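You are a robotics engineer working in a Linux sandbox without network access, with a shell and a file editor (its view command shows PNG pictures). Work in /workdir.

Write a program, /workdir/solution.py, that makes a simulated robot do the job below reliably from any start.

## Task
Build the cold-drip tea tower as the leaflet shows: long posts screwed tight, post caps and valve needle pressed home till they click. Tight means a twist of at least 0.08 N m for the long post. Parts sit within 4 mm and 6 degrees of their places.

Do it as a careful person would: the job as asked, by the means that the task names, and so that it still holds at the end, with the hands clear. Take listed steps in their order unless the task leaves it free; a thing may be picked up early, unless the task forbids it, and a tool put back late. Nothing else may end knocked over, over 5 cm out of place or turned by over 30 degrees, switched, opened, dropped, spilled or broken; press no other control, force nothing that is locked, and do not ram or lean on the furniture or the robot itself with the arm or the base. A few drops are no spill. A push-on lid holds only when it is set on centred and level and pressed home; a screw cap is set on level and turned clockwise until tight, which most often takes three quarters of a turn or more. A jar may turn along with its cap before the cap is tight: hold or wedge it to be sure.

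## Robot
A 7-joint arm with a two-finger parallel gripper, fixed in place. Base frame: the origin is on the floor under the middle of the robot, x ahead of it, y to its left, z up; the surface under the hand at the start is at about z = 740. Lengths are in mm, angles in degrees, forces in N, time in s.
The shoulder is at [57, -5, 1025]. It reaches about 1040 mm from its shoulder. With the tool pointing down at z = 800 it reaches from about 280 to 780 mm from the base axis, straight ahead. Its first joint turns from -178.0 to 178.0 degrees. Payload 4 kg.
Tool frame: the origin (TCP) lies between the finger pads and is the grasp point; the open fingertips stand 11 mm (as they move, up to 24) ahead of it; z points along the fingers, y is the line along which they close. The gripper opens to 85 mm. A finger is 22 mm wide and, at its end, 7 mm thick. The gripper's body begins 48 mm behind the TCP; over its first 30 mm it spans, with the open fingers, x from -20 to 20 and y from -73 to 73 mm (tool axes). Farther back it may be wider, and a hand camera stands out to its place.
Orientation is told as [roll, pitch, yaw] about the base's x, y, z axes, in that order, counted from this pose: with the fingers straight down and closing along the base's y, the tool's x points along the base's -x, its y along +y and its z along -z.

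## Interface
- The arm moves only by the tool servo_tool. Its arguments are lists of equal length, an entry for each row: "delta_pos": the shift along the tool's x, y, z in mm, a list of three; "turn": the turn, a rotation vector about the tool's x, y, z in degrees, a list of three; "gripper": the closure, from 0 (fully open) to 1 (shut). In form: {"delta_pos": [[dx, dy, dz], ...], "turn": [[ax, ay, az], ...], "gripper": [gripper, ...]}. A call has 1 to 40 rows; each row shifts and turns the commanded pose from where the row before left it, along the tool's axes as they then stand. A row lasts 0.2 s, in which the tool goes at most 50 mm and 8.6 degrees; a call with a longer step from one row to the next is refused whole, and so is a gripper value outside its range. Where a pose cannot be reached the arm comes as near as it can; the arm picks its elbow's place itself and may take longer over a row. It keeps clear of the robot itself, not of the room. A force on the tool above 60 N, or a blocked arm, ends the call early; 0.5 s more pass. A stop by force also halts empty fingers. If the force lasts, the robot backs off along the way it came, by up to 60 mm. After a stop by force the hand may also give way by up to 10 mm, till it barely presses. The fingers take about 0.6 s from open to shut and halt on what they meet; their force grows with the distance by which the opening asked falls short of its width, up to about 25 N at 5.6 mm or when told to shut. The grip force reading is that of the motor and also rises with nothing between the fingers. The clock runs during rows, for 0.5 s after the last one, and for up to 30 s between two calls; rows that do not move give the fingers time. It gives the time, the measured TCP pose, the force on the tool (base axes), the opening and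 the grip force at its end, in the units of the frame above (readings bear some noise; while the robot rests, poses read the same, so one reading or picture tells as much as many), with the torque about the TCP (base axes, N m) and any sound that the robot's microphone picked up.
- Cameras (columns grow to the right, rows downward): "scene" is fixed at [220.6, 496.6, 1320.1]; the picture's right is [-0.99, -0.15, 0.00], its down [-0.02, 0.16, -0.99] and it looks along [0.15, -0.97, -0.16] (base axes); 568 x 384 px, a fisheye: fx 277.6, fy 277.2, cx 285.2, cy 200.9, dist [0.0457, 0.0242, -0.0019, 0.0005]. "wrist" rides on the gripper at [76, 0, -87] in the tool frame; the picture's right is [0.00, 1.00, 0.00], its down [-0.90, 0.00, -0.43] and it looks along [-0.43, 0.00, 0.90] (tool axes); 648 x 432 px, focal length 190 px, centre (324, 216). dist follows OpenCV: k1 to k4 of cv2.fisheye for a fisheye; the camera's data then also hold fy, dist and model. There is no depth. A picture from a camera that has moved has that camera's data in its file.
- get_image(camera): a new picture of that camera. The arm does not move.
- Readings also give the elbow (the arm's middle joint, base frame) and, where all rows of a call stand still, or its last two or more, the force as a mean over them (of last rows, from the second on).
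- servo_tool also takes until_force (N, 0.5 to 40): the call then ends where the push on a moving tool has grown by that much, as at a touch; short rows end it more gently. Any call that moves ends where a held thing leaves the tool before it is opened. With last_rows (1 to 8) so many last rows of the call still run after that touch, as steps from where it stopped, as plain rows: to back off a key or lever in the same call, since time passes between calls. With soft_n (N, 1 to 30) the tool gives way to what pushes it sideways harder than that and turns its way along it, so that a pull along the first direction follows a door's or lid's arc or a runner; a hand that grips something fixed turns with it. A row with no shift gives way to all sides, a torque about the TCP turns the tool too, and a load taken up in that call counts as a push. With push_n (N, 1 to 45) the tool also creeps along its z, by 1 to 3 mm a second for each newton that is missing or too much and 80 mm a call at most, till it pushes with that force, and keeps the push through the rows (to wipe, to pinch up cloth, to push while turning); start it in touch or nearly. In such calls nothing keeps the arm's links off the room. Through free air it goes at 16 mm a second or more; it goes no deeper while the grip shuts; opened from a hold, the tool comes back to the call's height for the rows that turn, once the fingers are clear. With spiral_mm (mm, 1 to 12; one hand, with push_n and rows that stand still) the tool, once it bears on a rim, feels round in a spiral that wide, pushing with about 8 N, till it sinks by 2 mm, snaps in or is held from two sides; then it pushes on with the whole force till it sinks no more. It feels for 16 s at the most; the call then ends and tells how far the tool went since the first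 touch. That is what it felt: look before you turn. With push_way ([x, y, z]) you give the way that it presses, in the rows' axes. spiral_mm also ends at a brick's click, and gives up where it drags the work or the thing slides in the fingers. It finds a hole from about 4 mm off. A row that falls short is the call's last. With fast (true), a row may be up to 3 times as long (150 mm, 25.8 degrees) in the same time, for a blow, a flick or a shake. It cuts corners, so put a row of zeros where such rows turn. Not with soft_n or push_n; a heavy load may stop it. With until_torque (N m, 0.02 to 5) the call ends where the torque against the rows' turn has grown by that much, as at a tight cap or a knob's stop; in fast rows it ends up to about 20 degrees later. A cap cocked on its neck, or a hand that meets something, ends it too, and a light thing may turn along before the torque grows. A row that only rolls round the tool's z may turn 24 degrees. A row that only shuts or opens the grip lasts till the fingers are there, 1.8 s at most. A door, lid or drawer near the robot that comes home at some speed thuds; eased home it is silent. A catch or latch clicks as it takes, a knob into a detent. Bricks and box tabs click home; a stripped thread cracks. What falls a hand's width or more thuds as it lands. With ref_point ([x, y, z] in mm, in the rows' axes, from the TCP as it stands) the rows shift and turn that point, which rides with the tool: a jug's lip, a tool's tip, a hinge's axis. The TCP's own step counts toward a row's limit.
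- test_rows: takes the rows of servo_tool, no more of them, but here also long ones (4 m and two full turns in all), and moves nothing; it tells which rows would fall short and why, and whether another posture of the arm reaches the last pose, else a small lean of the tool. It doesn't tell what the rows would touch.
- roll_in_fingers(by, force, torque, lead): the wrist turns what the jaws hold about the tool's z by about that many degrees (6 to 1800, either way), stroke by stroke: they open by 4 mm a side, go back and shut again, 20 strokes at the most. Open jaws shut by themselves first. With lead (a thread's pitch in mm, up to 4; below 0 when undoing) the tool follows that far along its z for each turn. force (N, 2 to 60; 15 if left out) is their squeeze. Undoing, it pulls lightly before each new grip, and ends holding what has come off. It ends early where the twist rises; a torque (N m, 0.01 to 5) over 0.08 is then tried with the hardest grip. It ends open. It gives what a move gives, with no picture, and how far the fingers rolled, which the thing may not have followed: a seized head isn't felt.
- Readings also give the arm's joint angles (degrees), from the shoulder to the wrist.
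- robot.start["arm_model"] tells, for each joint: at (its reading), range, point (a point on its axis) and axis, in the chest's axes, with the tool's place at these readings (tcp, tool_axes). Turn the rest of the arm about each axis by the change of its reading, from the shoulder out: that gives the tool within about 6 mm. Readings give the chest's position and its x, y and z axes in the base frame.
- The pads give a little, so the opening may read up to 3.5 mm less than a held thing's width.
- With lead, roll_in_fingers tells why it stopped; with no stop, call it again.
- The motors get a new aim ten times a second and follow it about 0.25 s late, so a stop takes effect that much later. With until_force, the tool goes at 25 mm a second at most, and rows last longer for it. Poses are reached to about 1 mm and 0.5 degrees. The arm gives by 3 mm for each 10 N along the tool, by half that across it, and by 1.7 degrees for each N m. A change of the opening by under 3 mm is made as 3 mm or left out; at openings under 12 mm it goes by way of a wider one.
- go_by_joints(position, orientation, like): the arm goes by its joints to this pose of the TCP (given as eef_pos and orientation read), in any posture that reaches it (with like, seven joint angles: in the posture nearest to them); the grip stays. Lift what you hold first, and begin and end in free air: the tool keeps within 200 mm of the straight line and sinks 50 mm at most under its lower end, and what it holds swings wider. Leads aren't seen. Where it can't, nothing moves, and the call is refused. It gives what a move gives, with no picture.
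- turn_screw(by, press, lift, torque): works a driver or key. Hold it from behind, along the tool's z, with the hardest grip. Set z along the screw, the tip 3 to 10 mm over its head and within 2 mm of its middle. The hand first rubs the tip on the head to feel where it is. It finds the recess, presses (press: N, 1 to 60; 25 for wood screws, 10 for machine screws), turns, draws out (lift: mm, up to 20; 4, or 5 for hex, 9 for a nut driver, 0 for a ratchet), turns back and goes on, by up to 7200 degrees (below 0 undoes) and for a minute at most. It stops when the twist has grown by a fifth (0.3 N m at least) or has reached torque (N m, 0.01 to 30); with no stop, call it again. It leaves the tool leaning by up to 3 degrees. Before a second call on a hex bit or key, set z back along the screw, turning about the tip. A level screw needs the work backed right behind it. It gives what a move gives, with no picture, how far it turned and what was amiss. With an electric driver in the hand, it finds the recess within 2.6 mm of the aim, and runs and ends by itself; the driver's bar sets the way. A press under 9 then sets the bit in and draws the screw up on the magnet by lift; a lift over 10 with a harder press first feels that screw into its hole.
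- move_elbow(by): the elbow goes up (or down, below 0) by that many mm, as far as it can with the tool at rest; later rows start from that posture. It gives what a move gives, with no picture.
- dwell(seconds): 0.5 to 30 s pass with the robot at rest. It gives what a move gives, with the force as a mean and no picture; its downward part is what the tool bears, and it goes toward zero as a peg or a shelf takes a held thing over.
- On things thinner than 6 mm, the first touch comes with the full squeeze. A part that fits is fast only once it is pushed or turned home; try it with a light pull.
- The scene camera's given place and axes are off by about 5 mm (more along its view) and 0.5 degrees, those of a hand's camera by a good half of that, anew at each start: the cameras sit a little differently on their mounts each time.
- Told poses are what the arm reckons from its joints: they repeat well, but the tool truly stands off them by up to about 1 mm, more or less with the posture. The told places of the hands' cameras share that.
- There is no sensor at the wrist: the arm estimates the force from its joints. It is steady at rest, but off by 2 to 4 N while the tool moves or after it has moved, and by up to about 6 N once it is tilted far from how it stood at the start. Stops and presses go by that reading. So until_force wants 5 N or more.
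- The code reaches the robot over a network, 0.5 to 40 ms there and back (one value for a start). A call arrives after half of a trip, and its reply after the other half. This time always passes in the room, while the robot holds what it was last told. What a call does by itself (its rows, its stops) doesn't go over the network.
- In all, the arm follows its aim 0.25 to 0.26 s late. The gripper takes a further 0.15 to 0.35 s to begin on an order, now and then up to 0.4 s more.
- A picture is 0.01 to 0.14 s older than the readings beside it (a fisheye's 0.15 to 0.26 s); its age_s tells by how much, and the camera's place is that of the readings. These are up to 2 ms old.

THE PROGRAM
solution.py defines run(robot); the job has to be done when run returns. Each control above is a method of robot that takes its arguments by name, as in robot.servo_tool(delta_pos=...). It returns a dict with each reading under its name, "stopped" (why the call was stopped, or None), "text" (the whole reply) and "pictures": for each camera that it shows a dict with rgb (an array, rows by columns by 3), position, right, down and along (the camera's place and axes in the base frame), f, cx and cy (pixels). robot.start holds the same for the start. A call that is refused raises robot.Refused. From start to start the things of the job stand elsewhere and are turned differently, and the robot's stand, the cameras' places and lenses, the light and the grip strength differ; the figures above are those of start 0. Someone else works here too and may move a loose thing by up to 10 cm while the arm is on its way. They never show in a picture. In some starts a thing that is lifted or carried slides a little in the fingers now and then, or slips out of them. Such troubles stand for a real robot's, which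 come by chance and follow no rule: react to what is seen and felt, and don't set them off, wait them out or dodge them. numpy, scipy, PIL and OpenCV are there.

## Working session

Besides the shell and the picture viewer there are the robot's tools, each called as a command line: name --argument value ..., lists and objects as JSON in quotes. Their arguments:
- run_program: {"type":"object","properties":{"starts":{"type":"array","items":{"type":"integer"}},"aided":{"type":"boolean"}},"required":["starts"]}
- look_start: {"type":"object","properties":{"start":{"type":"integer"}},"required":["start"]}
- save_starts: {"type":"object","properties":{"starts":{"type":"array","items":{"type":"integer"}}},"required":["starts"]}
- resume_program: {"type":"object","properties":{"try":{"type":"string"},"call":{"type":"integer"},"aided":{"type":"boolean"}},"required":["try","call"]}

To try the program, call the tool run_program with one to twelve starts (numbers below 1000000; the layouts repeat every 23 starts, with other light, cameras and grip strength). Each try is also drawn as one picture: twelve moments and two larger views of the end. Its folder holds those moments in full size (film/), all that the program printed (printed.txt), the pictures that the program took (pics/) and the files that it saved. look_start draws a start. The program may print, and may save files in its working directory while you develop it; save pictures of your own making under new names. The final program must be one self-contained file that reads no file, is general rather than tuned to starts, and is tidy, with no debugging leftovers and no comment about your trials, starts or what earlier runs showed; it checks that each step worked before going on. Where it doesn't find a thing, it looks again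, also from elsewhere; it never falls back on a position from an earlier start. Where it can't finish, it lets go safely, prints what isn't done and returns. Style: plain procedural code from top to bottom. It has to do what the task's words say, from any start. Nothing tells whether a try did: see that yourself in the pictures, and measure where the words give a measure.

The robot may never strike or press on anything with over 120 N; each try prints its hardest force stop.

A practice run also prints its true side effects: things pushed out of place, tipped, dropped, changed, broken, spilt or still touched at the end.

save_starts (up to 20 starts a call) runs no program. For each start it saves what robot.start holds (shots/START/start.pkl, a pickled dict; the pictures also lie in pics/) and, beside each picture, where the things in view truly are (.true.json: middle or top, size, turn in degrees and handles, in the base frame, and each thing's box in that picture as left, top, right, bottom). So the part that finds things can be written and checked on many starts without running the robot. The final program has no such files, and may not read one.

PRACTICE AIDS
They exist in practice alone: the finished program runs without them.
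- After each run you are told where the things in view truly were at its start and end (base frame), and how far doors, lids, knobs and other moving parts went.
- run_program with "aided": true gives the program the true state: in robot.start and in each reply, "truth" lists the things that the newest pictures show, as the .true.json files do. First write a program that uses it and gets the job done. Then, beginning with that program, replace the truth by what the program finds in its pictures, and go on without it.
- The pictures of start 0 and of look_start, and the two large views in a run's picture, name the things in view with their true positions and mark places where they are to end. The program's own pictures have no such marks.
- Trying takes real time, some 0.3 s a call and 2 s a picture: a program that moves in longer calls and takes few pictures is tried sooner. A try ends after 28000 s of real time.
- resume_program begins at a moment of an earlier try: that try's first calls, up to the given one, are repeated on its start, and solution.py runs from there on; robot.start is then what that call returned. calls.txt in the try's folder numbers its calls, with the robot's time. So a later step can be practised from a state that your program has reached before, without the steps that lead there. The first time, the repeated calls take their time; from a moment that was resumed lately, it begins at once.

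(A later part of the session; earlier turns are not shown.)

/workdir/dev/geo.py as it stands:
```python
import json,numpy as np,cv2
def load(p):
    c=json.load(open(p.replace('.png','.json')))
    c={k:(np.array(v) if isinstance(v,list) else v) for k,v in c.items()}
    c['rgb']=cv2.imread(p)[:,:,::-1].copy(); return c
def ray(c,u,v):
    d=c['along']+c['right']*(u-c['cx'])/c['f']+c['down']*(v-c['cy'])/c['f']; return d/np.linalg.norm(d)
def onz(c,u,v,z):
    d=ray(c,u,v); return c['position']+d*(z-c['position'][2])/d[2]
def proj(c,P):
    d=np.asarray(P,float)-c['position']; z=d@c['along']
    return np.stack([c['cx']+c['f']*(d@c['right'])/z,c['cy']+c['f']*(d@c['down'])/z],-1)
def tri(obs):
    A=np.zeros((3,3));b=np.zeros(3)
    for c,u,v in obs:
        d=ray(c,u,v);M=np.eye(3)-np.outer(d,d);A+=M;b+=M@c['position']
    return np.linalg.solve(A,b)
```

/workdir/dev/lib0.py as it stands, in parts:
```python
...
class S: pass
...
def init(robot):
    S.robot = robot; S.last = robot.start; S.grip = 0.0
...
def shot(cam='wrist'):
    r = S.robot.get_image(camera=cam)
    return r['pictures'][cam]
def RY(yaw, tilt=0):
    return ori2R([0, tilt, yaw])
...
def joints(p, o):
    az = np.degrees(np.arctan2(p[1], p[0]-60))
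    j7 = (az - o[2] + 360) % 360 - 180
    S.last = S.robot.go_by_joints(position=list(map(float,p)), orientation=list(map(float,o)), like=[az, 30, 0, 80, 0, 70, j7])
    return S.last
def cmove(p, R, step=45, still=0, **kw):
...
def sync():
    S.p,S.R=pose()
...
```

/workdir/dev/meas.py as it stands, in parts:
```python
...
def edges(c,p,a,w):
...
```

View /workdir/v/a.png

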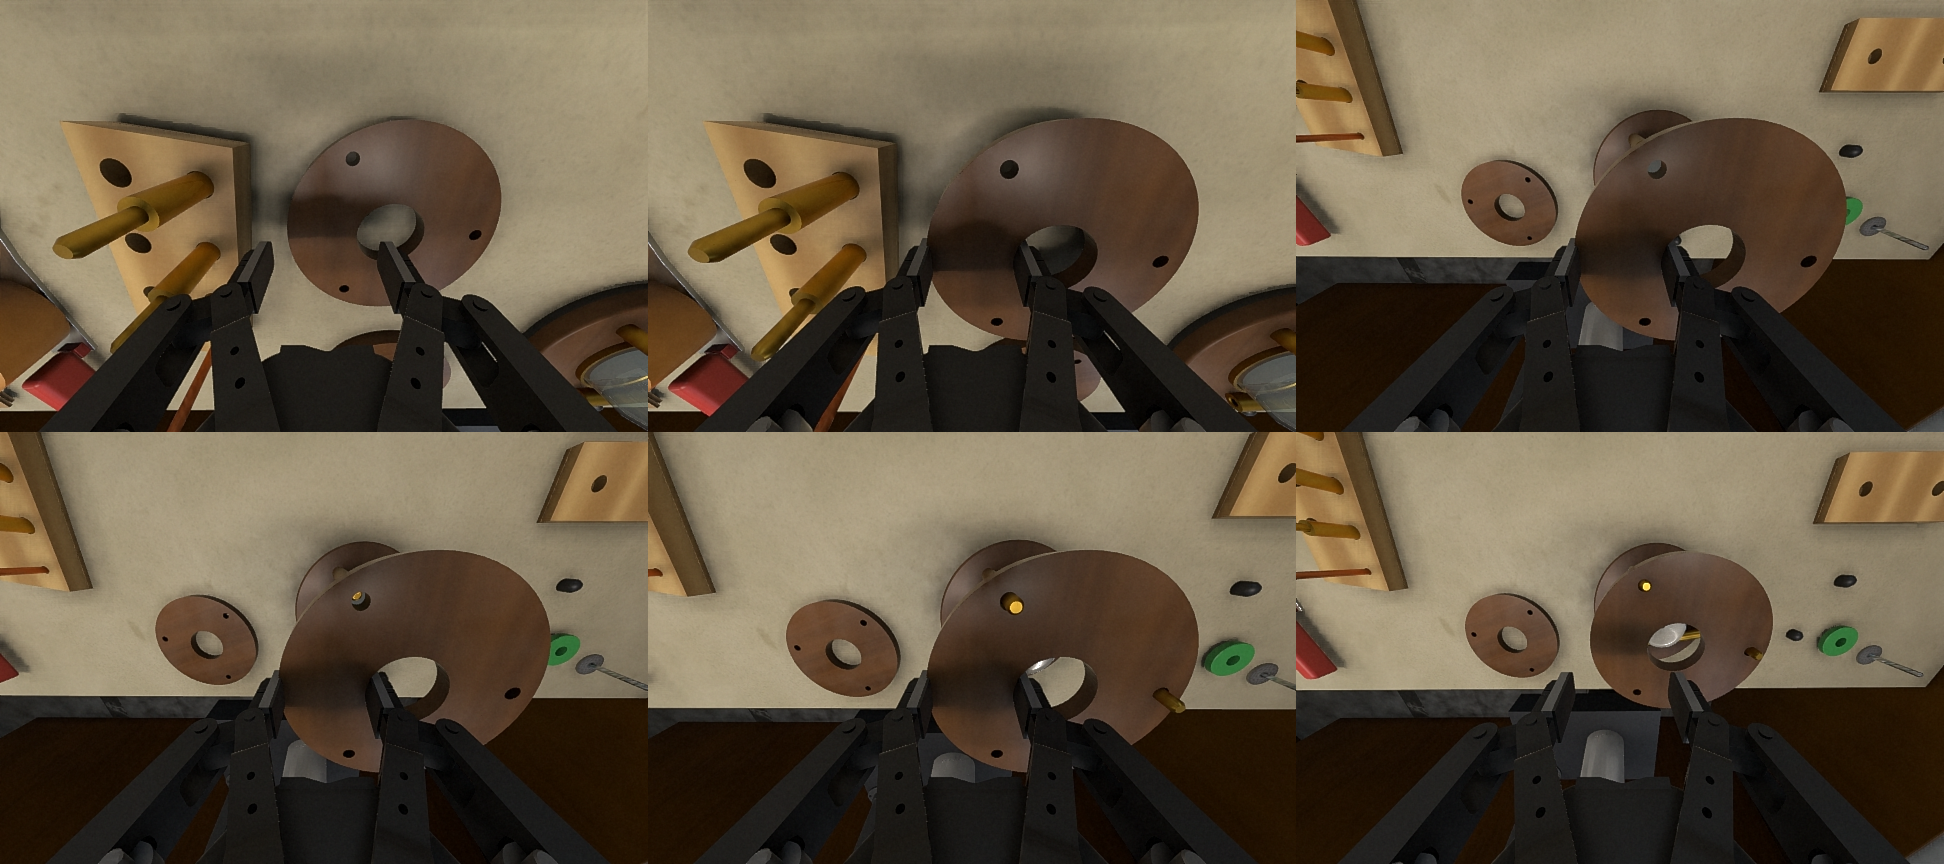

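```bash
cd /workdir; mkdir -p src; cat > src/a_head.py <<'E'
"""Builds the cold-drip tea tower in the order of its leaflet.

Every part is known as a stack of round segments. The program finds the parts by colour and
outline in the wrist camera's pictures, measures each held part and its seat in the same picture,
lowers it under a force guard and looks at the result. Lengths are in mm, angles in degrees.
A pose is a 4 x 4 matrix; a part's origin is the middle of its foot and its z is its axis.
"""
from types import SimpleNamespace

import cv2
import numpy as np
from scipy.spatial.transform import Rotation

TABLE = 740.0
UP = np.array([0.0, 0.0, 1.0])
POST_CIRCLE = 66.0
POST_PLACES = [(POST_CIRCLE * np.cos(a), POST_CIRCLE * np.sin(a)) for a in np.radians([90, 210, 330])]


def segment(z0, z1, r0, r1=None, bore=0.0, at=(0.0, 0.0)):
    """A round piece from height z0 (radius r0) to z1 (radius r1); without a radius it is a hole."""
    return SimpleNamespace(z0=z0, z1=z1, r0=r0, r1=r0 if r1 is None else r1, bore=bore, at=np.array(at))


def post(shoulder, top):
    return [segment(0, shoulder, 8), segment(shoulder, top - 2, 4), segment(top - 2, top, 4, 2.7)]


SHAPES = {
    'base': [segment(4, 21, 95), segment(21, 24, 95, 92), segment(24, 28.5, 43, bore=39)]
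            + [segment(24, 35, 3, at=place) for place in POST_PLACES],
    'ring': [segment(0, 15, 80, bore=26)] + [segment(0, 15, 0, bore=4.5, at=place) for place in POST_PLACES],
    'long post': post(134, 162),
    'short post': post(66, 91),
    'needle': [segment(0, 118, 4)],
    'carafe': [segment(0, 30, 38), segment(30, 57, 38, 24), segment(57, 78, 24, bore=20.5)],
    'leaf glass': [segment(0, 10, 7), segment(10, 53, 25), segment(53, 72, 30, bore=21.5)],
    'water glass': [segment(0, 10, 7), segment(10, 40, 25), segment(40, 94, 30, bore=26)],
    'funnel': [segment(0, 7, 19.5), segment(7, 17, 27)],
    'spreader': [segment(0, 7, 20.5), segment(7, 17, 28.5, bore=9)],
    'lid': [segment(0, 7, 25), segment(7, 17, 30, bore=8.5)],
    'filter': [segment(0, 3, 20.5), segment(3, 74, 4)],
    'ice grid': [segment(0, 3, 25), segment(3, 66, 7.5, bore=4.75)],
    'cap': [segment(0, 14, 9.5), segment(14, 21, 9.5, 4.5)],
}
GLASSES = ('carafe', 'leaf glass', 'water glass')

state = SimpleNamespace()


# ---------------------------------------------------------------- geometry

def pose_of(position=(0, 0, 0), rotation=np.eye(3)):
    pose = np.eye(4)
    pose[:3, :3], pose[:3, 3] = rotation, position
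    return pose


def turn_by(vector):
    return Rotation.from_rotvec(np.asarray(vector, float), degrees=True).as_matrix()


def turn_of(rotation):
    return Rotation.from_matrix(rotation).as_rotvec(degrees=True)


def standing(x, y, z=TABLE, yaw=0.0):
    return pose_of((x, y, z), turn_by([0, 0, yaw]))


def carried(pose, points):
    return np.asarray(points, float) @ pose[:3, :3].T + pose[:3, 3]


def shifted(pose, shift):
    return pose_of(shift) @ pose


def nudged(pose, step, frame):
    """The pose moved by step: a shift along the frame's axes and a turn about them."""
    return frame @ pose_of(step[:3], turn_by(step[3:])) @ np.linalg.inv(frame) @ pose


def unit(vectors):
    return vectors / (np.linalg.norm(vectors, axis=-1, keepdims=True) + 1e-12)


def lean_of(pose):
    return np.degrees(np.arccos(np.clip(pose[2, 2], -1, 1)))


def yaw_of(pose):
    return np.degrees(np.arctan2(pose[1, 0], pose[0, 0]))


def wrapped(angle, period=360.0):
    return (angle + period / 2) % period - period / 2


def finger_reach(opening):
    """How far the fingertips stand ahead of the TCP."""
    return min(24.5, np.sqrt(57.15 ** 2 - (opening / 2 - 5.2) ** 2) - 32.3)


E
cat > src/b_fit.py <<'E'
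# ---------------------------------------------------------------- outlines in pictures

def view_of(picture, tool, opening):
    """A picture with its gradients and its camera's pose."""
    axes = np.stack([picture['right'], picture['down'], picture['along']], 1)
    told = pose_of(picture['position'], Rotation.from_matrix(axes).as_matrix())
    image = cv2.GaussianBlur(picture['rgb'].astype(np.float32), (0, 0), 0.6)
    light = cv2.GaussianBlur(image.mean(2), (0, 0), 3.0)[..., None] + 25
    slope = [cv2.Scharr(image, cv2.CV_32F, *axis) / 32 / light for axis in ((1, 0), (0, 1))]
    noise = max(float(np.median(np.linalg.norm(slope[0][:230], axis=2))), 0.008)
    view = SimpleNamespace(told=told, told_f=picture['f'], centre=np.array([picture['cx'], picture['cy']]) - 0.5,
                           image=image, slope=[s / noise for s in slope], tool=tool, opening=opening)
    correct_camera(view)
    return view


def correct_camera(view):
    view.camera = view.told @ pose_of(state.mount[:3], turn_by(state.mount[3:6]))
    view.f = view.told_f * (1 + state.mount[6] / 100)


def in_camera(view, points):
    return (points - view.camera[:3, 3]) @ view.camera[:3, :3]


def project(view, points):
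    local = in_camera(view, points)
    return view.centre + view.f * local[..., :2] / np.maximum(local[..., 2:], 1.0)


def sample(image, pixels, how=cv2.INTER_LINEAR):
    grid = pixels.reshape(-1, pixels.shape[-2], 2).astype(np.float32)
    return cv2.remap(image, grid, None, how).reshape(pixels.shape[:-1] + image.shape[2:])


def behind_shape(points, eye, shape, pose, margin):
    """Which points a shape, grown by the margin, hides from the eye."""
    inverse = np.linalg.inv(pose)
    start = carried(inverse, points)
    way = carried(inverse, eye) - start + 1e-9
    hidden = np.zeros(len(points), bool)
    for piece in shape:
        if not piece.r0:
            continue
        ends = (np.array([[piece.z0 - margin], [piece.z1 + margin]]) - start[:, 2]) / way[:, 2]
        first, last = np.clip(np.sort(ends, 0), 0, 1)
        side = start[:, :2] - piece.at
        nearest = np.clip(-(side * way[:, :2]).sum(1) / (way[:, :2] ** 2).sum(1), first, last)
        radii = [np.linalg.norm(side + t[:, None] * way[:, :2], axis=1) for t in (nearest, first, last)]
        outside = np.interp(start[:, 2] + nearest * way[:, 2], [piece.z0, piece.z1], [piece.r0, piece.r1])
        hidden |= (last > first) & (radii[0] < outside + margin) & (np.maximum(*radii[1:]) > piece.bore - margin)
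    return hidden


def gripper_boxes(opening):
    """Fingers, links and body as boxes (lowest corner, highest corner) in the tool's frame."""
    half, tip = opening / 2, finger_reach(opening)
    right = [((-11.5, half, tip - 38), (11.5, half + 8, tip + 0.5)),
             ((-9, half + 7, tip - 40), (9, half + 15, tip - 6)),
             ((-19, max(half - 6, 5), tip - 56), (19, half + 32, tip - 37)),
             ((-20, max(half / 2 - 4, 5), -80), (20, min(half + 45, 73), tip - 54))]
    left = [((lo[0], -hi[1], lo[2]), (hi[0], -lo[1], hi[2])) for lo, hi in right]
    return np.array(right + left + [((-20, -40, -140), (20, 40, -47)), ((-38, -40, -140), (38, 40, -72))], float)


def behind_gripper(view, points):
    inverse = np.linalg.inv(view.tool)
    start = carried(inverse, points)[:, None, None]
    way = carried(inverse, view.camera[:3, 3]) - start + 1e-9
    ends = (gripper_boxes(view.opening) - start) / way
    return (np.maximum(ends.min(2).max(2), 0) < np.minimum(ends.max(2).min(2), 1)).any(1)


def in_sight(view, points, covers=(), border=4):
    """Which points lie in the picture, hidden neither by the gripper nor by the covering (name, pose) pairs."""
    pixels = project(view, points)
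    size = np.array(view.image.shape[1::-1])
    seen = (pixels > border).all(1) & (pixels < size - border).all(1) & (in_camera(view, points)[:, 2] > 20)
    seen &= ~behind_gripper(view, points)
    for name, pose in covers:
        seen &= ~behind_shape(points, view.camera[:3, 3], SHAPES[name], pose, 0.7)
    return seen


def outline(view, name, pose, covers=(), spacing=2.0):
    """The visible points of a part's rims and flanks, with the outline's normals in the picture."""
    shape = SHAPES[name]
    eye = carried(np.linalg.inv(pose), view.camera[:3, 3])
    gap = spacing * np.linalg.norm(eye - [0, 0, shape[-1].z1 / 2]) / view.f
    points, ways, rims = [], [], set()
    for piece in shape:
        for z, radius in ((piece.z0, piece.r0), (piece.z1, piece.r1), (piece.z0, piece.bore), (piece.z1, piece.bore)):
            if radius:
                rims.add((*piece.at, z, radius))
        if piece.r0 and piece.z1 - piece.z0 > 5:
            z = np.arange(piece.z0 + gap / 2, piece.z1, gap)
            flare = (piece.r1 - piece.r0) / (piece.z1 - piece.z0)
            radius = piece.r0 + flare * (z - piece.z0)
            side = eye[:2] - piece.at
            cosine = (piece.r0 + flare * (eye[2] - piece.z0)) / np.linalg.norm(side)
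            if abs(cosine) < 0.98:
                for angle in np.arctan2(side[1], side[0]) + np.array([-1, 1]) * np.arccos(cosine):
                    out = np.array([np.cos(angle), np.sin(angle)])
                    points.append(np.c_[piece.at + radius[:, None] * out, z])
                    ways.append(np.tile(np.r_[flare * out, 1], (len(z), 1)))
    for x, y, z, radius in sorted(rims):
        angle = np.linspace(0, 2 * np.pi, int(np.clip(2 * np.pi * radius / gap, 12, 160)), endpoint=False)
        points.append(np.c_[x + radius * np.cos(angle), y + radius * np.sin(angle), z + 0 * angle])
        ways.append(np.c_[-np.sin(angle), np.cos(angle), 0 * angle])
    points, ways = carried(pose, np.concatenate(points)), np.concatenate(ways) @ pose[:3, :3].T
    seen = in_sight(view, points, covers)
    if name not in GLASSES:
        seen &= ~behind_shape(points, view.camera[:3, 3], shape, pose, -0.15)
    points, ways = points[seen], ways[seen]
    along = unit(project(view, points + 0.1 * ways) - project(view, points))
    return points, np.stack([along[:, 1], -along[:, 0]], 1)


def edge_strength(view, pixels, normals, how=cv2.INTER_LINEAR):
    """The change of colour across the normals, in units of the picture's noise."""
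    across = sum(sample(view.slope[k], pixels, how) * normals[..., k:k + 1] for k in (0, 1))
    return np.sqrt((across ** 2).sum(-1))


def nearest_edges(view, points, normals, window):
    """How far each outline point lies from the picture's edge along its normal, and that edge's weight."""
    offsets = np.arange(-window - 0.5, window + 0.51, 0.5)
    pixels = project(view, points)[:, None] + offsets[:, None] * normals[:, None]
    strength = edge_strength(view, pixels, normals[:, None], cv2.INTER_CUBIC)
    before, here, after = strength[:, :-2], strength[:, 1:-1], strength[:, 2:]
    merit = ((here >= before) & (here > after)) * np.sqrt(here) * np.exp(-0.5 * (offsets[1:-1] / window) ** 2)
    pick = np.arange(len(points)), merit.argmax(1)
    before, here, after = before[pick], here[pick], after[pick]
    distance = offsets[1:-1][pick[1]] + 0.25 * (after - before) / np.maximum(2 * here - before - after, 1e-6)
    weight = (merit[pick] > 0) * np.clip((here - 1.5) / 4.0, 0, 1)
    return np.where(weight > 0, distance, 0.0), weight


def pixel_rates(view, points, normals, frame):
    """Pixels along the normals for each mm of shift and each degree of turn in the frame."""
    local = in_camera(view, points)
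    rate = np.c_[normals, -(normals * local[:, :2]).sum(1) / local[:, 2]] * (view.f / local[:, 2:])
    rate = rate @ view.camera[:3, :3].T
    turning = np.radians(np.cross(points - frame[:3, 3], rate))
    return np.c_[rate @ frame[:3, :3], turning @ frame[:3, :3]]


def match_weights(distance, weight, window):
    """Weights that shut out edges far from the outline; neighbouring points count as partly one."""
    return 2.0 * weight / (1 + (distance / (0.3 * window + 0.05)) ** 2)


def fit(views, name, pose, spread, frame=None, covers=(), windows=(3, 2, 1.5, 1, 1), expected=None):
    """Moves a part's outline onto the pictures' edges.

    spread says how far the pose may be from the expected one in the six ways of the frame (0: not at all).
    Gives the pose and the share of the outline that lies on an edge.
    """
    frame = pose_of(pose[:3, 3]) if frame is None else frame
    expected = pose if expected is None else expected
    stiffness = 1 / np.maximum(spread, 1e-3) ** 2
    share = 0.0
    for window in windows:
        rates, distances, weights = [], [], []
        for view in views:
            points, normals = outline(view, name, pose, covers)
            if len(points):
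                distance, weight = nearest_edges(view, points, normals, window)
                rates.append(pixel_rates(view, points, normals, frame))
                distances.append(distance)
                weights.append(weight)
        if sum(map(len, distances)) < 12:
            return pose, 0.0
        rate, distance, weight = map(np.concatenate, (rates, distances, weights))
        gone = np.linalg.inv(frame) @ pose @ np.linalg.inv(expected) @ frame
        gone = np.r_[gone[:3, 3], turn_of(gone[:3, :3])]
        step = np.zeros(6)
        for _ in range(4):
            weighted = rate.T * match_weights(distance - rate @ step, weight, window)
            step = np.linalg.solve(weighted @ rate + np.diag(stiffness), weighted @ distance - stiffness * gone)
        pose = nudged(expected, gone + step, frame)
        share = float(np.mean(np.minimum(2 * weight, 1) * (abs(distance - rate @ step) < 0.7)))
    return pose, share


def outline_scores(views, name, pose, moves, covers=()):
    """How well the part's outline lies on edges after each of the moves (poses applied in the base frame)."""
    total, count = np.zeros(len(moves)), 0
    for view in views:
        points, normals = outline(view, name, pose, covers, spacing=3.0)
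        if len(points):
            moved = points @ moves[:, :3, :3].transpose(0, 2, 1) + moves[:, None, :3, 3]
            strength = edge_strength(view, project(view, moved), normals[None])
            total += (strength ** 2 / (strength ** 2 + 16)).sum(1)
            count += len(points)
    return total / max(count, 30)


def grid_moves(frame, ranges):
    """All moves in the frame that combine the given values; ranges maps one of the six ways to its values."""
    steps = np.zeros((int(np.prod([len(values) for values in ranges.values()])), 6))
    for way, values in zip(ranges, np.meshgrid(*ranges.values())):
        steps[:, way] = values.ravel()
    moves = np.tile(np.eye(4), (len(steps), 1, 1))
    moves[:, :3, :3], moves[:, :3, 3] = turn_by(steps[:, 3:]), steps[:, :3]
    return frame @ moves @ np.linalg.inv(frame)


def span(reach, step):
    return np.arange(-round(reach / step), round(reach / step) + 1) * step


def search(views, name, pose, ranges, frame=None, covers=()):
    """The pose on a grid round the given one whose outline lies best on edges, with its score."""
    moves = grid_moves(pose_of(pose[:3, 3]) if frame is None else frame, ranges)
    scores = outline_scores(views, name, pose, moves, covers)
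    return moves[scores.argmax()] @ pose, float(scores.max())


def calibrate(views, parts):
    """Finds the camera's true mount and focal length from standing parts seen from several sides."""
    names, poses = [name for name, _ in parts], [pose for _, pose in parts]
    spread = np.r_[3, 3, 3, 0.4, 0.4, 0.4, 0.7, np.full(3 * len(parts), 30)]
    for window in (4, 4, 3, 2, 1.5, 1, 1):
        rates, distances, weights = [], [], []
        for view in views:
            for k, name in enumerate(names):
                points, normals = outline(view, name, poses[k])
                if len(points):
                    rate = np.zeros((len(points), len(spread)))
                    rate[:, :6] = -pixel_rates(view, points, normals, view.camera)
                    rate[:, 6] = ((project(view, points) - view.centre) * normals).sum(1) / 100
                    rate[:, 7 + 3 * k:10 + 3 * k] = pixel_rates(view, points, normals, pose_of(poses[k][:3, 3]))[:, [0, 1, 5]]
                    distance, weight = nearest_edges(view, points, normals, window)
                    rates.append(rate)
                    distances.append(distance)
                    weights.append(weight)
        rate, distance, weight = map(np.concatenate, (rates, distances, weights))
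        gone = np.r_[state.mount, np.zeros(3 * len(parts))]
        step = np.zeros(len(spread))
        for _ in range(4):
            weighted = rate.T * match_weights(distance - rate @ step, weight, window)
            step = np.linalg.solve(weighted @ rate + np.diag(spread ** -2), weighted @ distance - gone / spread ** 2)
        state.mount = state.mount + step[:7]
        for k, (x, y, yaw) in enumerate(step[7:].reshape(-1, 3)):
            poses[k] = nudged(poses[k], np.array([x, y, 0, 0, 0, yaw]), pose_of(poses[k][:3, 3]))
        for view in views:
            correct_camera(view)
    return poses, float(np.median(abs(distance - rate @ step)[weight > 0.5]))


E
cat > dev/off.py <<'E'
# offline helpers
import sys,glob,json,os,pickle
sys.path.insert(0,'/workdir/dev')
import geo
for f in sorted(glob.glob('/workdir/src/[a-y]_*.py')): exec(compile(open(f).read(),f,'exec'),globals())
np.set_printoptions(precision=2,suppress=True,linewidth=170)
state.mount=np.zeros(7)
MOUNT=pose_of([76.4,0,-86.3],np.array([[0,1,0],[-.9026,0,-.4305],[-.4305,0,.9026]]).T)
def V(path,opening=85):
    c=geo.load(path);v=view_of(c,None,opening);v.tool=v.told@np.linalg.inv(MOUNT);v.path=path;return v
def pics(run): return sorted(glob.glob(f'/workdir/runs/{run}/pics/*wrist.png'))
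def overlay(v,parts,sc=4,pad=12,covers=(),box=None):
    O=[outline(v,n,p,covers) for n,p in parts];Q=[project(v,o[0]) for o in O]
    A=np.concatenate(Q+[np.zeros((0,2))])
    if box is not None: lo,hi=np.array(box[:2]),np.array(box[2:])
    elif len(A): lo=np.maximum(A.min(0)-pad,0).astype(int);hi=np.minimum(A.max(0)+pad,[648,432]).astype(int)
    else: lo,hi=np.array([0,0]),np.array([648,432])
    im=v.image[lo[1]:hi[1],lo[0]:hi[0],::-1];im=np.clip(255*(im/np.percentile(im,99.5))**.8,0,255).astype(np.uint8)
    if sc>20: sc=sc/max(im.shape[:2])
    im=cv2.resize(im,None,fx=sc,fy=sc,interpolation=cv2.INTER_CUBIC)
    for (P,N),q in zip(O,Q):
        if not len(P): continue
        d,w=nearest_edges(v,P,N,1)
        for p,dd,ww in zip(q,d,w): cv2.circle(im,tuple(np.round(((p-lo+.5)*sc-.5)*16).astype(int)),14,(0,255,0) if ww>.3 and abs(dd)<.7 else (0,0,255),-1,cv2.LINE_AA,4)
    return im
def sheet(ims,out,cols=4):
    rows=[]
    for k in range(0,len(ims),cols):
        r=ims[k:k+cols];h=max(i.shape[0] for i in r);rows.append(np.hstack([np.pad(i,((0,h-i.shape[0]+3),(0,3),(0,0))) for i in r]))
    w=max(r.shape[1] for r in rows);cv2.imwrite(out,np.vstack([np.pad(r,((0,0),(0,w-r.shape[1]),(0,0))) for r in rows]))
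def P6(p): return np.r_[p[:3,3],turn_of(p[:3,:3])]
def AX(p): return np.r_[p[:3,3],np.degrees(p[:2,2])]
E
python3 - <<'E'
import pickle,numpy as np
from scipy.spatial.transform import Rotation as R
for s in range(8):
    d=pickle.load(open(f'/workdir/shots/{s}/start.pkl','rb'));p=d['pictures']['wrist']
    T=R.from_euler('xyz',d['orientation'],degrees=True).as_matrix()@np.diag([-1,1,-1])
    print(np.round(T.T@(p['position']-np.array(d['eef_pos'])),1),np.round(T.T@p['along'],4),np.round(T.T@p['right'],4),d['pictures']['scene']['position'])
E
cat > dev/o1.py <<'E'
from off import *
import time
F=pics('006_start2');g=lambda n:V(f'/workdir/runs/006_start2/pics/{n:03d}_wrist.png')
vs=[g(n) for n in (3,5,8,15,17,22,24,29,31)]
t=time.time()
poses,med=calibrate(vs,[('base',standing(400,-91,740,180)),('ring',standing(344,154,740,110)),('ring',standing(562,177,740,179))])
print(time.time()-t,state.mount,med,[P6(p) for p in poses])
sheet([overlay(vs[3],[('base',poses[0])],700),overlay(vs[5],[('ring',poses[1])],700)],'v/a.png')
E
python3 dev/o1.py
```

```text
[ 76.3   0.3 -86.3] [-4.301e-01 -9.000e-04  9.028e-01] [0.0011 1.     0.0015] [ 220.6  496.6 1320.1]
[ 76.6   0.  -86.1] [-4.308e-01 -3.000e-04  9.024e-01] [1.3e-03 1.0e+00 9.0e-04] [  51.3  496.8 1320.3]
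[ 75.9   0.1 -86. ] [-4.291e-01  6.000e-04  9.033e-01] [-4.e-04  1.e+00 -7.e-04] [  52.4 -499.9 1318.1]
[ 75.7  -0.1 -85.9] [-0.43    0.0015  0.9028] [ 8.0e-04  1.0e+00 -1.4e-03] [ 401.2 -499.9 1477.4]
[ 75.5   0.3 -86.2] [-0.4305  0.0011  0.9026] [ 4.0e-04  1.0e+00 -1.1e-03] [ 398.3  648.  1478.4]
[ 76.9   0.  -86.1] [-0.4298  0.      0.9029] [-2.e-04  1.e+00 -3.e-04] [  53.2 -498.6 1320. ]
[ 76.9  -0.1 -86.3] [-4.323e-01 -6.000e-04  9.017e-01] [-4.e-04  1.e+00  4.e-04] [ 222.4 -498.4 1318.7]
[ 76.8  -0.2 -86.6] [-4.290e-01  7.000e-04  9.034e-01] [ 0.0015  1.     -0.    ] [ 222.9 -498.3 1479.6]
0.6691858768463135 [-0.8   0.62 -0.11 -0.12 -0.15 -0.09 -0.58] 0.26998648346725035 [array([ 401.33,  -91.37,  740.  ,   -0.  ,   -0.  , -179.89]), array([344.61, 154.32, 740.  ,   0.  ,   0.  , 109.97]), array([562.38, 177.22, 740.  ,   0.  ,   0.  , 178.77])]
```

View /workdir/v/a.png

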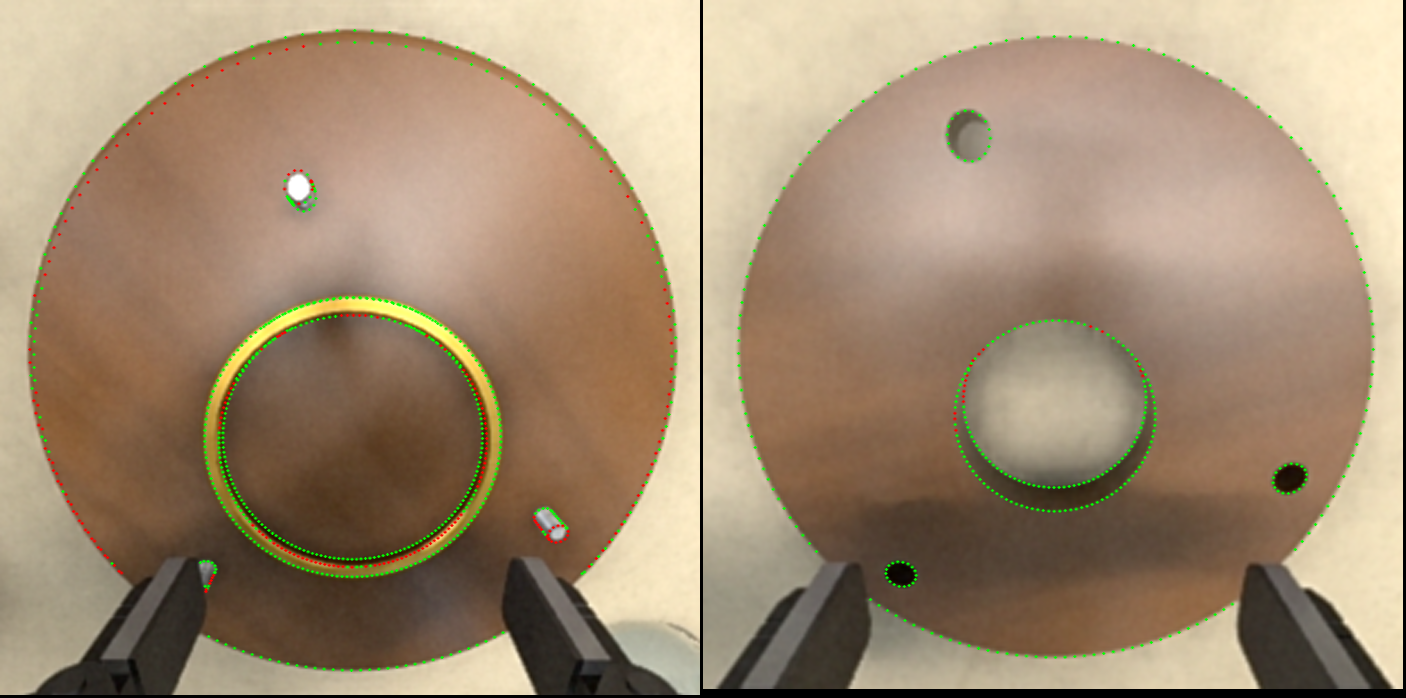

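```bash
cd /workdir; cat > dev/t1.py <<'E'
def run(robot):
    init(robot)
    joints([500,0,1000],[0,0,180]); sync()
    def look(x,y,z,yaw,back,tilt=0):
        R=RY(yaw)@Rot.from_euler('y',tilt,degrees=True).as_matrix()
        p=np.array([x,y,z])-RY(yaw)[:,0]*back
        cmove(p,R,still=2); q=shot(); m,Rm=pose(); print(np.round(Rm.T@(q['position']-m),1),np.round(Rm.T@q['along'],4),S.last['joint angles'])
    for (x,y) in ((400,-91),(562,177)):
        cmove([x,y,950],RY(180))
        for yaw,z,back in ((180,810,30),(120,810,30),(60,810,30),(60,880,0),(120,880,-20),(180,880,60),(240,880,0),(300,880,0),(300,810,30),(240,810,30),(180,810,-20)):
            if x>500 and z<850: z=850 if abs(yaw-180)>70 else 820
            look(x,y,z,yaw,back)
        cmove([x,y,950],RY(180))
    for (x,y,h) in ((577,-74,78),(700,-158,72),(567,-246,17),(330,-272,17),(348,-354,21),(337,-432,17),(304,-518,74)):
        az=np.degrees(np.arctan2(y,x))
        cmove([x,y,900],RY(180+az*.5))
        for yaw,back,dz in ((180+az*.5,60,25),(180+az*.5+60,0,20),(180+az*.5+120,-20,20)):
            look(x,y,740+h+dz,yaw,back)
        cmove([x,y,900],RY(180+az*.5))
E
cat dev/lib0.py dev/t1.py > solution.py
```

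```text
(no output)
```

run_program --starts '[2]'

```text
start 2: the program ran to its end; ended at 144 s after 105 calls; force stops 0; side effects: none; picture: runs/011_start2/film.png
truly, at the start (base frame, mm): tower base middle [400.0, -91.0, 757.0], turned -180.0 degrees; short post middle [510.0, 320.0, 791.0], turned 80.0 degrees; short post middle [559.0, 312.0, 791.0], turned 80.0 degrees; short post middle [608.0, 303.0, 791.0], turned 80.0 degrees; shelf ring middle [344.0, 154.0, 747.0], turned 110.0 degrees; shelf ring middle [562.0, 177.0, 747.0], turned 179.0 degrees; glass carafe middle [577.0, -74.0, 779.0], turned -45.0 degrees; carafe funnel middle [567.0, -246.0, 748.0], turned -158.0 degrees; short leaf glass middle [700.0, -158.0, 776.0], turned -130.0 degrees; tall water glass middle [759.0, -318.0, 787.0], turned 64.0 degrees; stemmed leaf filter middle [304.0, -518.0, 777.0], turned -42.0 degrees; drip spreader middle [337.0, -432.0, 748.0], turned -140.0 degrees; ice grid middle [507.0, -586.0, 773.0], turned 117.0 degrees; wooden lid middle [330.0, -272.0, 748.0], turned 44.0 degrees; long post middle [518.0, 368.0, 827.0], turned 80.0 degrees; post cap middle [348.0, -354.0, 750.0], turned -6.0 degrees
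truly, at the end (base frame, mm): tower base middle [400.0, -91.0, 757.0], turned -180.0 degrees; short post middle [510.0, 320.0, 791.0], turned 80.0 degrees; short post middle [559.0, 312.0, 791.0], turned 80.0 degrees; short post middle [608.0, 303.0, 791.0], turned 80.0 degrees; shelf ring middle [344.0, 154.0, 747.0], turned 110.0 degrees; shelf ring middle [562.0, 177.0, 747.0], turned 179.0 degrees; glass carafe middle [577.0, -74.0, 779.0], turned -45.0 degrees; carafe funnel middle [567.0, -246.0, 748.0], turned -158.0 degrees; short leaf glass middle [700.0, -158.0, 776.0], turned -130.0 degrees; tall water glass middle [759.0, -318.0, 787.0], turned 64.0 degrees; stemmed leaf filter middle [304.0, -518.0, 777.0], turned -42.0 degrees; drip spreader middle [337.0, -432.0, 748.0], turned -140.0 degrees; wooden lid middle [330.0, -272.0, 748.0], turned 44.0 degrees; long post middle [518.0, 368.0, 827.0], turned 80.0 degrees; post cap middle [348.0, -354.0, 750.0], turned -6.0 degrees; long post middle [567.0, 359.0, 827.0], turned 80.0 degrees
]
[ 76.5   0.5 -85.7] [-4.305e-01 -4.000e-04  9.026e-01] [21.5, 38.7, 3.6, 83.0, -2.3, 58.3, 42.4]
[ 76.3   0.5 -86.1] [-0.4295 -0.0013  0.9031] [12.7, 39.6, -11.4, 82.2, 8.7, 59.0, 94.0]
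[ 76.3   0.6 -85.8] [-0.4297 -0.0021  0.903 ] [9.7, 42.5, -11.2, 82.7, 9.3, 55.7, 96.7]
[ 77.1   0.6 -85.9] [-0.4314 -0.0013  0.9023] [19.4, 41.3, 3.9, 91.0, -3.3, 48.0, 45.8]
[ 76.7  -0.  -86. ] [-0.4306  0.      0.9026] [30.1, 46.5, 20.6, 82.2, -18.1, 54.5, -5.0]
[ 77.1  -0.3 -86. ] [-4.305e-01 -2.000e-04  9.026e-01] [6.9, 35.4, 23.6, 100.9, -18.0, 47.3, 21.5]
[ 76.7   0.2 -85.9] [-4.314e-01 -1.000e-04  9.022e-01] [-4.6, 40.7, 6.1, 87.9, -4.7, 51.5, 68.5]
[ 76.3   0.4 -85.7] [-4.306e-01 -5.000e-04  9.026e-01] [-12.2, 40.2, -9.5, 89.8, 8.3, 50.5, 115.8]
[ 77.1   0.1 -86. ] [-4.309e-01  2.000e-04  9.023e-01] [-4.2, 50.9, 21.6, 68.8, -18.3, 63.5, 20.2]
[ 76.5   0.5 -86. ] [-0.431  -0.0012  0.9024] [-10.9, 59.0, 8.8, 49.7, -7.9, 71.8, 71.3]
[ 75.7   0.6 -86.3] [-4.293e-01 -5.000e-04  9.032e-01] [-14.6, 56.9, -4.8, 54.3, 4.2, 68.6, 123.8]
[ 76.9  -0.2 -85.9] [-4.313e-01 -5.000e-04  9.023e-01] [-16.3, 45.2, 18.4, 94.1, -18.7, 43.7, 31.6]
[ 76.8   0.5 -86.1] [-4.300e-01 -9.000e-04  9.029e-01] [-23.9, 50.4, 3.7, 80.4, -3.3, 49.1, 76.5]
[ 76.2   0.5 -86.1] [-4.296e-01 -9.000e-04  9.030e-01] [-31.0, 49.8, -11.4, 83.5, 12.1, 47.6, 123.7]
[ 76.8  -0.1 -86.4] [-0.4304  0.      0.9027] [-38.7, 31.1, 14.8, 128.6, -20.2, 22.0, 50.5]
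[ 77.    0.3 -86. ] [-0.4315 -0.001   0.9021] [-44.6, 35.0, 1.0, 118.6, -1.0, 26.0, 86.5]
[ 76.1   0.3 -86.3] [-4.298e-01 -5.000e-04  9.029e-01] [-54.8, 35.3, -15.3, 121.1, 20.5, 25.8, 124.0]
[ 77.2  -0.  -86. ] [-4.319e-01  1.000e-04  9.020e-01] [-46.5, 35.7, 12.3, 114.4, -14.0, 31.2, 45.7]
[ 76.8   0.5 -86.1] [-4.316e-01  1.000e-04  9.021e-01] [-52.9, 40.3, -2.6, 103.8, 2.9, 35.8, 85.5]
[ 76.2   0.3 -85.8] [-4.299e-01 -2.000e-04  9.029e-01] [-62.5, 40.7, -19.1, 106.8, 21.7, 35.8, 127.3]
[ 77.   -0.3 -86.1] [-4.305e-01  4.000e-04  9.027e-01] [-54.7, 40.7, 10.4, 102.9, -11.4, 37.4, 45.6]
[ 76.8   0.2 -86. ] [-0.4307 -0.0011  0.9025] [-60.9, 45.8, -5.6, 91.8, 6.0, 42.5, 86.5]
[ 76.3   0.3 -86. ] [-4.298e-01  1.000e-04  9.028e-01] [-69.3, 45.9, -20.5, 95.7, 22.0, 41.9, 132.1]
[ 76.6  -0.2 -86. ] [-4.310e-01  7.000e-04  9.024e-01] [-62.8, 40.9, 9.9, 87.3, -8.1, 52.4, 45.4]
[ 76.9   0.  -86.1] [-4.315e-01 -5.000e-04  9.021e-01] [-68.1, 46.9, -5.7, 75.5, 5.0, 57.6, 91.5]
[ 76.3   0.4 -86.1] [-0.4301 -0.001   0.9028] [-75.7, 46.5, -21.2, 80.1, 18.5, 56.4, 140.4]
```

```bash
cd /workdir; cat > dev/o1.py <<'E'
from off import *
import re
F=pics('011_start2')[1:]
vs=[V(f) for f in F]
L=[l for l in open('runs/011_start2/printed.txt').read().split('\n') if l.startswith('[')]
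off=np.array([[float(x) for x in l[1:l.index(']')].split()] for l in L]);print(len(off),len(vs))
A=np.concatenate([np.c_[np.eye(3),v.tool[:3,:3].T] for v in vs]);x=np.linalg.lstsq(A[:,[0,1,2,3,4]],off.ravel(),rcond=None)[0];print(x,np.std((A[:,:5]@x-off.ravel()).reshape(-1,3),0))
parts=[('ring',standing(344,154,740,110)),('ring',standing(562,177,740,179))]
for mode in (0,1):
    state.mount=np.zeros(7)
    if mode:
        for v,o in zip(vs,off): v.told[:3,3]+=v.tool[:3,:3]@(x[:3]-o)
    for v in vs: correct_camera(v)
    poses,med=calibrate(vs[11:22],parts[1:])
    print(state.mount,med,[P6(p) for p in poses])
    print(np.array([P6(fit([v],'ring',poses[0],np.array([3,3,3,0,0,3]))[0])[[0,1,2,5]] for v in vs[11:22]]).T)
E
python3 dev/o1.py
```

```text
43 43
[ 76.34  -0.06 -86.02   0.55  -0.01] [0.19 0.15 0.18]
[-1.09  0.29 -0.91 -0.16 -0.05 -0.08 -0.34] 0.1260561576711879 [array([561.79, 177.66, 740.  ,   0.  ,   0.  , 178.83])]
[[561.75 561.81 561.92 561.62 561.82 561.82 561.79 561.72 561.74 561.88 561.72]
 [177.58 177.66 177.73 177.6  177.57 177.68 177.5  177.74 177.55 177.71 177.75]
 [739.96 740.12 739.9  739.97 740.04 740.06 739.92 740.11 739.73 739.98 740.05]
 [178.82 178.83 178.83 178.89 178.84 178.88 178.76 178.87 178.82 178.82 178.84]]
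[-0.52  0.32 -1.03 -0.15 -0.17 -0.2  -0.24] 0.17006095154005638 [array([561.22, 177.5 , 740.  ,   0.  ,   0.  , 178.89])]
[[561.4  561.21 561.11 561.04 561.18 561.36 561.22 561.23 561.19 561.05 561.36]
 [177.61 177.37 177.92 177.68 177.55 177.5  177.63 177.48 177.28 177.32 177.62]
 [740.04 739.8  740.05 739.96 740.01 740.12 740.14 739.92 739.89 740.07 740.  ]
 [178.88 178.87 178.89 178.93 178.9  178.92 178.81 178.93 178.87 178.89 178.9 ]]
```

```bash
cd /workdir; sed -i 's/MOUNT=pose_of(\[76.4,0,-86.3\]/MOUNT=pose_of([76.35,0,-86.0]/' dev/off.py; cat >> dev/off.py <<'E'
def dims(views,name,pose,covers=(),wins=(2,1.5,1,1),free=np.array([3,3,0,0,0,1])):
    """per-rim dz, dr; poses: one pose, or a list with one for each view"""
    shape=SHAPES[name];out={}
    poses=pose if isinstance(pose,list) else [fit(views,name,pose,free,covers=covers)[0]]*len(views)
    for v,pose in zip(views,poses):
        P,N=outline(v,name,pose,covers,spacing=1.0)
        if not len(P): continue
        L=carried(np.linalg.inv(pose),P);d,w=nearest_edges(v,P,N,wins[0]);J=pixel_rates(v,P,N,pose)
        for i in range(len(P)):
            key=None
            for s in shape:
                o=L[i,:2]-s.at;r=np.linalg.norm(o)
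                for z,rr in ((s.z0,s.r0),(s.z1,s.r1),(s.z0,s.bore),(s.z1,s.bore)):
                    if rr and abs(r-rr)<1e-3 and abs(L[i,2]-z)<1e-3: key=('rim',z,rr);oo=o/r
                if key is None and s.r0 and s.z0<L[i,2]<s.z1 and abs(r-np.interp(L[i,2],[s.z0,s.z1],[s.r0,s.r1]))<1e-3: key=('limb',s.z0,s.r0);oo=o/r
            out.setdefault(key,[]).append([J[i,2],J[i,:2]@oo,d[i],w[i]])
    print(name,P6(poses[0]))
    for k in sorted(out):
        a=np.array(out[k]);x=np.zeros(2)
        for it in range(8):
            W=a[:,3]/(1+((a[:,2]-a[:,:2]@x)/.35)**2);H=(a[:,:2].T*W)@a[:,:2]+np.eye(2)*.3
            x=np.linalg.solve(H,(a[:,:2].T*W)@a[:,2])
        print('  ',k,'n',len(a),'good %.2f'%W.mean(),'z %.2f r %.2f'%(k[1]+x[0],k[2]+x[1]),'sd',np.sqrt(np.diag(np.linalg.inv(H)))*.7)
    return poses[0]
E
cat > dev/o1.py <<'E'
from off import *
F=pics('011_start2')[1:]
vs=[V(f) for f in F]
poses,med=calibrate(vs[11:22],[('ring',standing(562,177,740,179))]);print(state.mount)
np.save('dev/k2.npy',state.mount)
dims(vs[11:22],'ring',poses[0])
b=dims(vs[:11],'base',standing(400,-91,740,180))
ims=[overlay(vs[1],[('base',b)],500)]
for k,(n,x,y) in enumerate((('carafe',577,-74),('leaf glass',700,-158),('funnel',567,-246),('lid',330,-272),('cap',348,-354),('spreader',337,-432),('filter',304,-518))):
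    p=dims(vs[22+3*k:25+3*k],n,standing(x,y))
    ims+= [overlay(v,[(n,p)],250) for v in vs[22+3*k:25+3*k]]
sheet(ims[1:],'v/a.png',9)
E
python3 dev/o1.py
```

```text
[-1.09  0.29 -0.91 -0.16 -0.05 -0.08 -0.34]
ring [561.79 177.66 740.     0.    -0.   178.83]
   ('limb', 0, 80) n 54 good 0.42 z 0.00 r 80.02 sd [1.28 0.13]
   ('rim', 0, 26) n 1080 good 0.73 z 0.61 r 25.86 sd [0.18 0.06]
   ('rim', 0, 80) n 69 good 0.54 z -0.16 r 80.22 sd [1.19 0.13]
   ('rim', 15, 4.5) n 876 good 0.78 z 15.28 r 4.36 sd [0.08 0.03]
   ('rim', 15, 26) n 1630 good 0.78 z 14.84 r 25.92 sd [0.08 0.02]
   ('rim', 15, 80) n 1736 good 0.84 z 15.07 r 79.97 sd [0.08 0.03]
base [ 400.65  -91.2   740.     -0.     -0.   -179.22]
   ('limb', 24, 3) n 744 good 0.32 z 24.00 r 2.69 sd [1.28 0.03]
   ('rim', 4, 95) n 26 good 0.65 z 4.05 r 94.36 sd [1.28 0.13]
   ('rim', 21, 95) n 1612 good 0.29 z 21.08 r 94.78 sd [0.1  0.05]
   ('rim', 24, 3) n 373 good 0.34 z 23.60 r 2.64 sd [0.23 0.06]
   ('rim', 24, 39) n 1413 good 0.33 z 23.45 r 39.55 sd [0.13 0.05]
   ('rim', 24, 43) n 442 good 0.35 z 26.31 r 42.83 sd [0.45 0.05]
   ('rim', 24, 92) n 1659 good 0.36 z 22.69 r 92.81 sd [0.09 0.05]
   ('rim', 28.5, 39) n 1760 good 0.34 z 26.84 r 39.44 sd [0.08 0.03]
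   ('rim', 28.5, 43) n 1760 good 0.31 z 28.06 r 42.93 sd [0.08 0.03]
   ('rim', 35, 3) n 642 good 0.27 z 34.37 r 2.57 sd [0.11 0.04]
carafe [577.99 -74.56 740.    -0.     0.    -0.  ]
   ('limb', 0, 38) n 136 good 0.32 z -0.00 r 37.99 sd [1.28 0.1 ]
   ('limb', 30, 38) n 120 good 0.42 z 29.94 r 37.89 sd [1.14 0.59]
   ('limb', 57, 24) n 94 good 0.42 z 57.00 r 24.20 sd [1.28 0.08]
   ('rim', 0, 38) n 480 good 0.31 z -1.20 r 37.92 sd [0.23 0.06]
   ('rim', 30, 38) n 480 good 0.31 z 30.30 r 37.87 sd [0.25 0.08]
   ('rim', 57, 20.5) n 449 good 0.29 z 56.33 r 20.76 sd [0.3  0.07]
   ('rim', 57, 24) n 480 good 0.23 z 56.48 r 23.81 sd [0.32 0.08]
   ('rim', 78, 20.5) n 449 good 0.37 z 76.45 r 20.41 sd [0.09 0.04]
   ('rim', 78, 24) n 480 good 0.30 z 76.51 r 24.10 sd [0.1  0.04]
leaf glass [ 701.05 -158.63  740.     -0.     -0.     -0.  ]
   ('limb', 0, 7) n 72 good 0.23 z -0.00 r 7.08 sd [1.28 0.16]
   ('limb', 10, 25) n 196 good 0.28 z 10.00 r 24.68 sd [1.28 0.08]
   ('limb', 53, 30) n 86 good 0.29 z 53.00 r 29.93 sd [1.28 0.1 ]
   ('rim', 0, 7) n 155 good 0.27 z 0.90 r 6.46 sd [0.57 0.11]
   ('rim', 10, 7) n 155 good 0.37 z 8.98 r 6.62 sd [0.32 0.09]
   ('rim', 10, 25) n 480 good 0.28 z 8.59 r 24.32 sd [0.19 0.06]
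   ('rim', 53, 21.5) n 467 good 0.17 z 53.38 r 21.88 sd [0.23 0.06]
   ('rim', 53, 25) n 480 good 0.33 z 53.27 r 24.90 sd [0.11 0.05]
   ('rim', 53, 30) n 480 good 0.32 z 53.11 r 29.81 sd [0.11 0.05]
   ('rim', 72, 21.5) n 467 good 0.29 z 70.79 r 21.51 sd [0.11 0.04]
   ('rim', 72, 30) n 480 good 0.24 z 70.72 r 29.85 sd [0.11 0.05]
funnel [ 568.61 -245.87  740.      0.      0.     -0.  ]
   ('limb', 7, 27) n 54 good 0.26 z 7.00 r 27.13 sd [1.28 0.13]
   ('rim', 7, 27) n 137 good 0.39 z 4.72 r 26.47 sd [0.39 0.16]
   ('rim', 17, 27) n 480 good 0.32 z 16.68 r 26.90 sd [0.1  0.04]
lid [ 330.16 -272.55  740.     -0.     -0.     -0.  ]
   ('limb', 7, 30) n 54 good 0.38 z 7.00 r 29.39 sd [1.28 0.1 ]
   ('rim', 7, 8.5) n 115 good 0.35 z 6.93 r 8.78 sd [0.32 0.12]
   ('rim', 7, 30) n 135 good 0.35 z 4.52 r 29.56 sd [0.4  0.14]
   ('rim', 17, 8.5) n 223 good 0.27 z 15.62 r 8.52 sd [0.15 0.06]
   ('rim', 17, 30) n 480 good 0.26 z 16.46 r 29.80 sd [0.11 0.04]
cap [ 348.14 -355.02  740.     -0.      0.     -0.  ]
   ('limb', 0, 9.5) n 116 good 0.48 z -0.00 r 9.43 sd [1.28 0.06]
   ('limb', 14, 9.5) n 38 good 0.11 z 14.13 r 9.69 sd [1.05 0.77]
   ('rim', 0, 9.5) n 113 good 0.28 z -1.82 r 9.17 sd [0.43 0.11]
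   ('rim', 14, 9.5) n 231 good 0.31 z 14.07 r 9.43 sd [0.2  0.05]
   ('rim', 21, 4.5) n 116 good 0.14 z 21.02 r 4.36 sd [0.31 0.12]
spreader [ 337.78 -431.95  740.      0.      0.      0.  ]
   ('limb', 7, 28.5) n 54 good 0.23 z 7.00 r 28.44 sd [1.28 0.13]
   ('rim', 7, 9) n 126 good 0.28 z 8.42 r 8.41 sd [0.34 0.12]
   ('rim', 7, 28.5) n 135 good 0.32 z 6.70 r 28.49 sd [0.39 0.15]
   ('rim', 17, 9) n 236 good 0.23 z 16.19 r 9.12 sd [0.15 0.07]
   ('rim', 17, 28.5) n 480 good 0.25 z 16.07 r 28.37 sd [0.11 0.04]
filter [ 304.11 -518.52  740.      0.     -0.     -0.  ]
   ('limb', 3, 4) n 498 good 0.40 z 3.00 r 3.91 sd [1.28 0.04]
   ('rim', 0, 20.5) n 178 good 0.64 z 0.36 r 20.62 sd [0.38 0.07]
   ('rim', 3, 4) n 47 good 0.44 z 1.77 r 4.04 sd [0.75 0.19]
   ('rim', 3, 20.5) n 428 good 0.52 z 1.09 r 20.78 sd [0.2  0.05]
   ('rim', 74, 4) n 87 good 0.28 z 74.27 r 3.92 sd [0.3  0.09]
```

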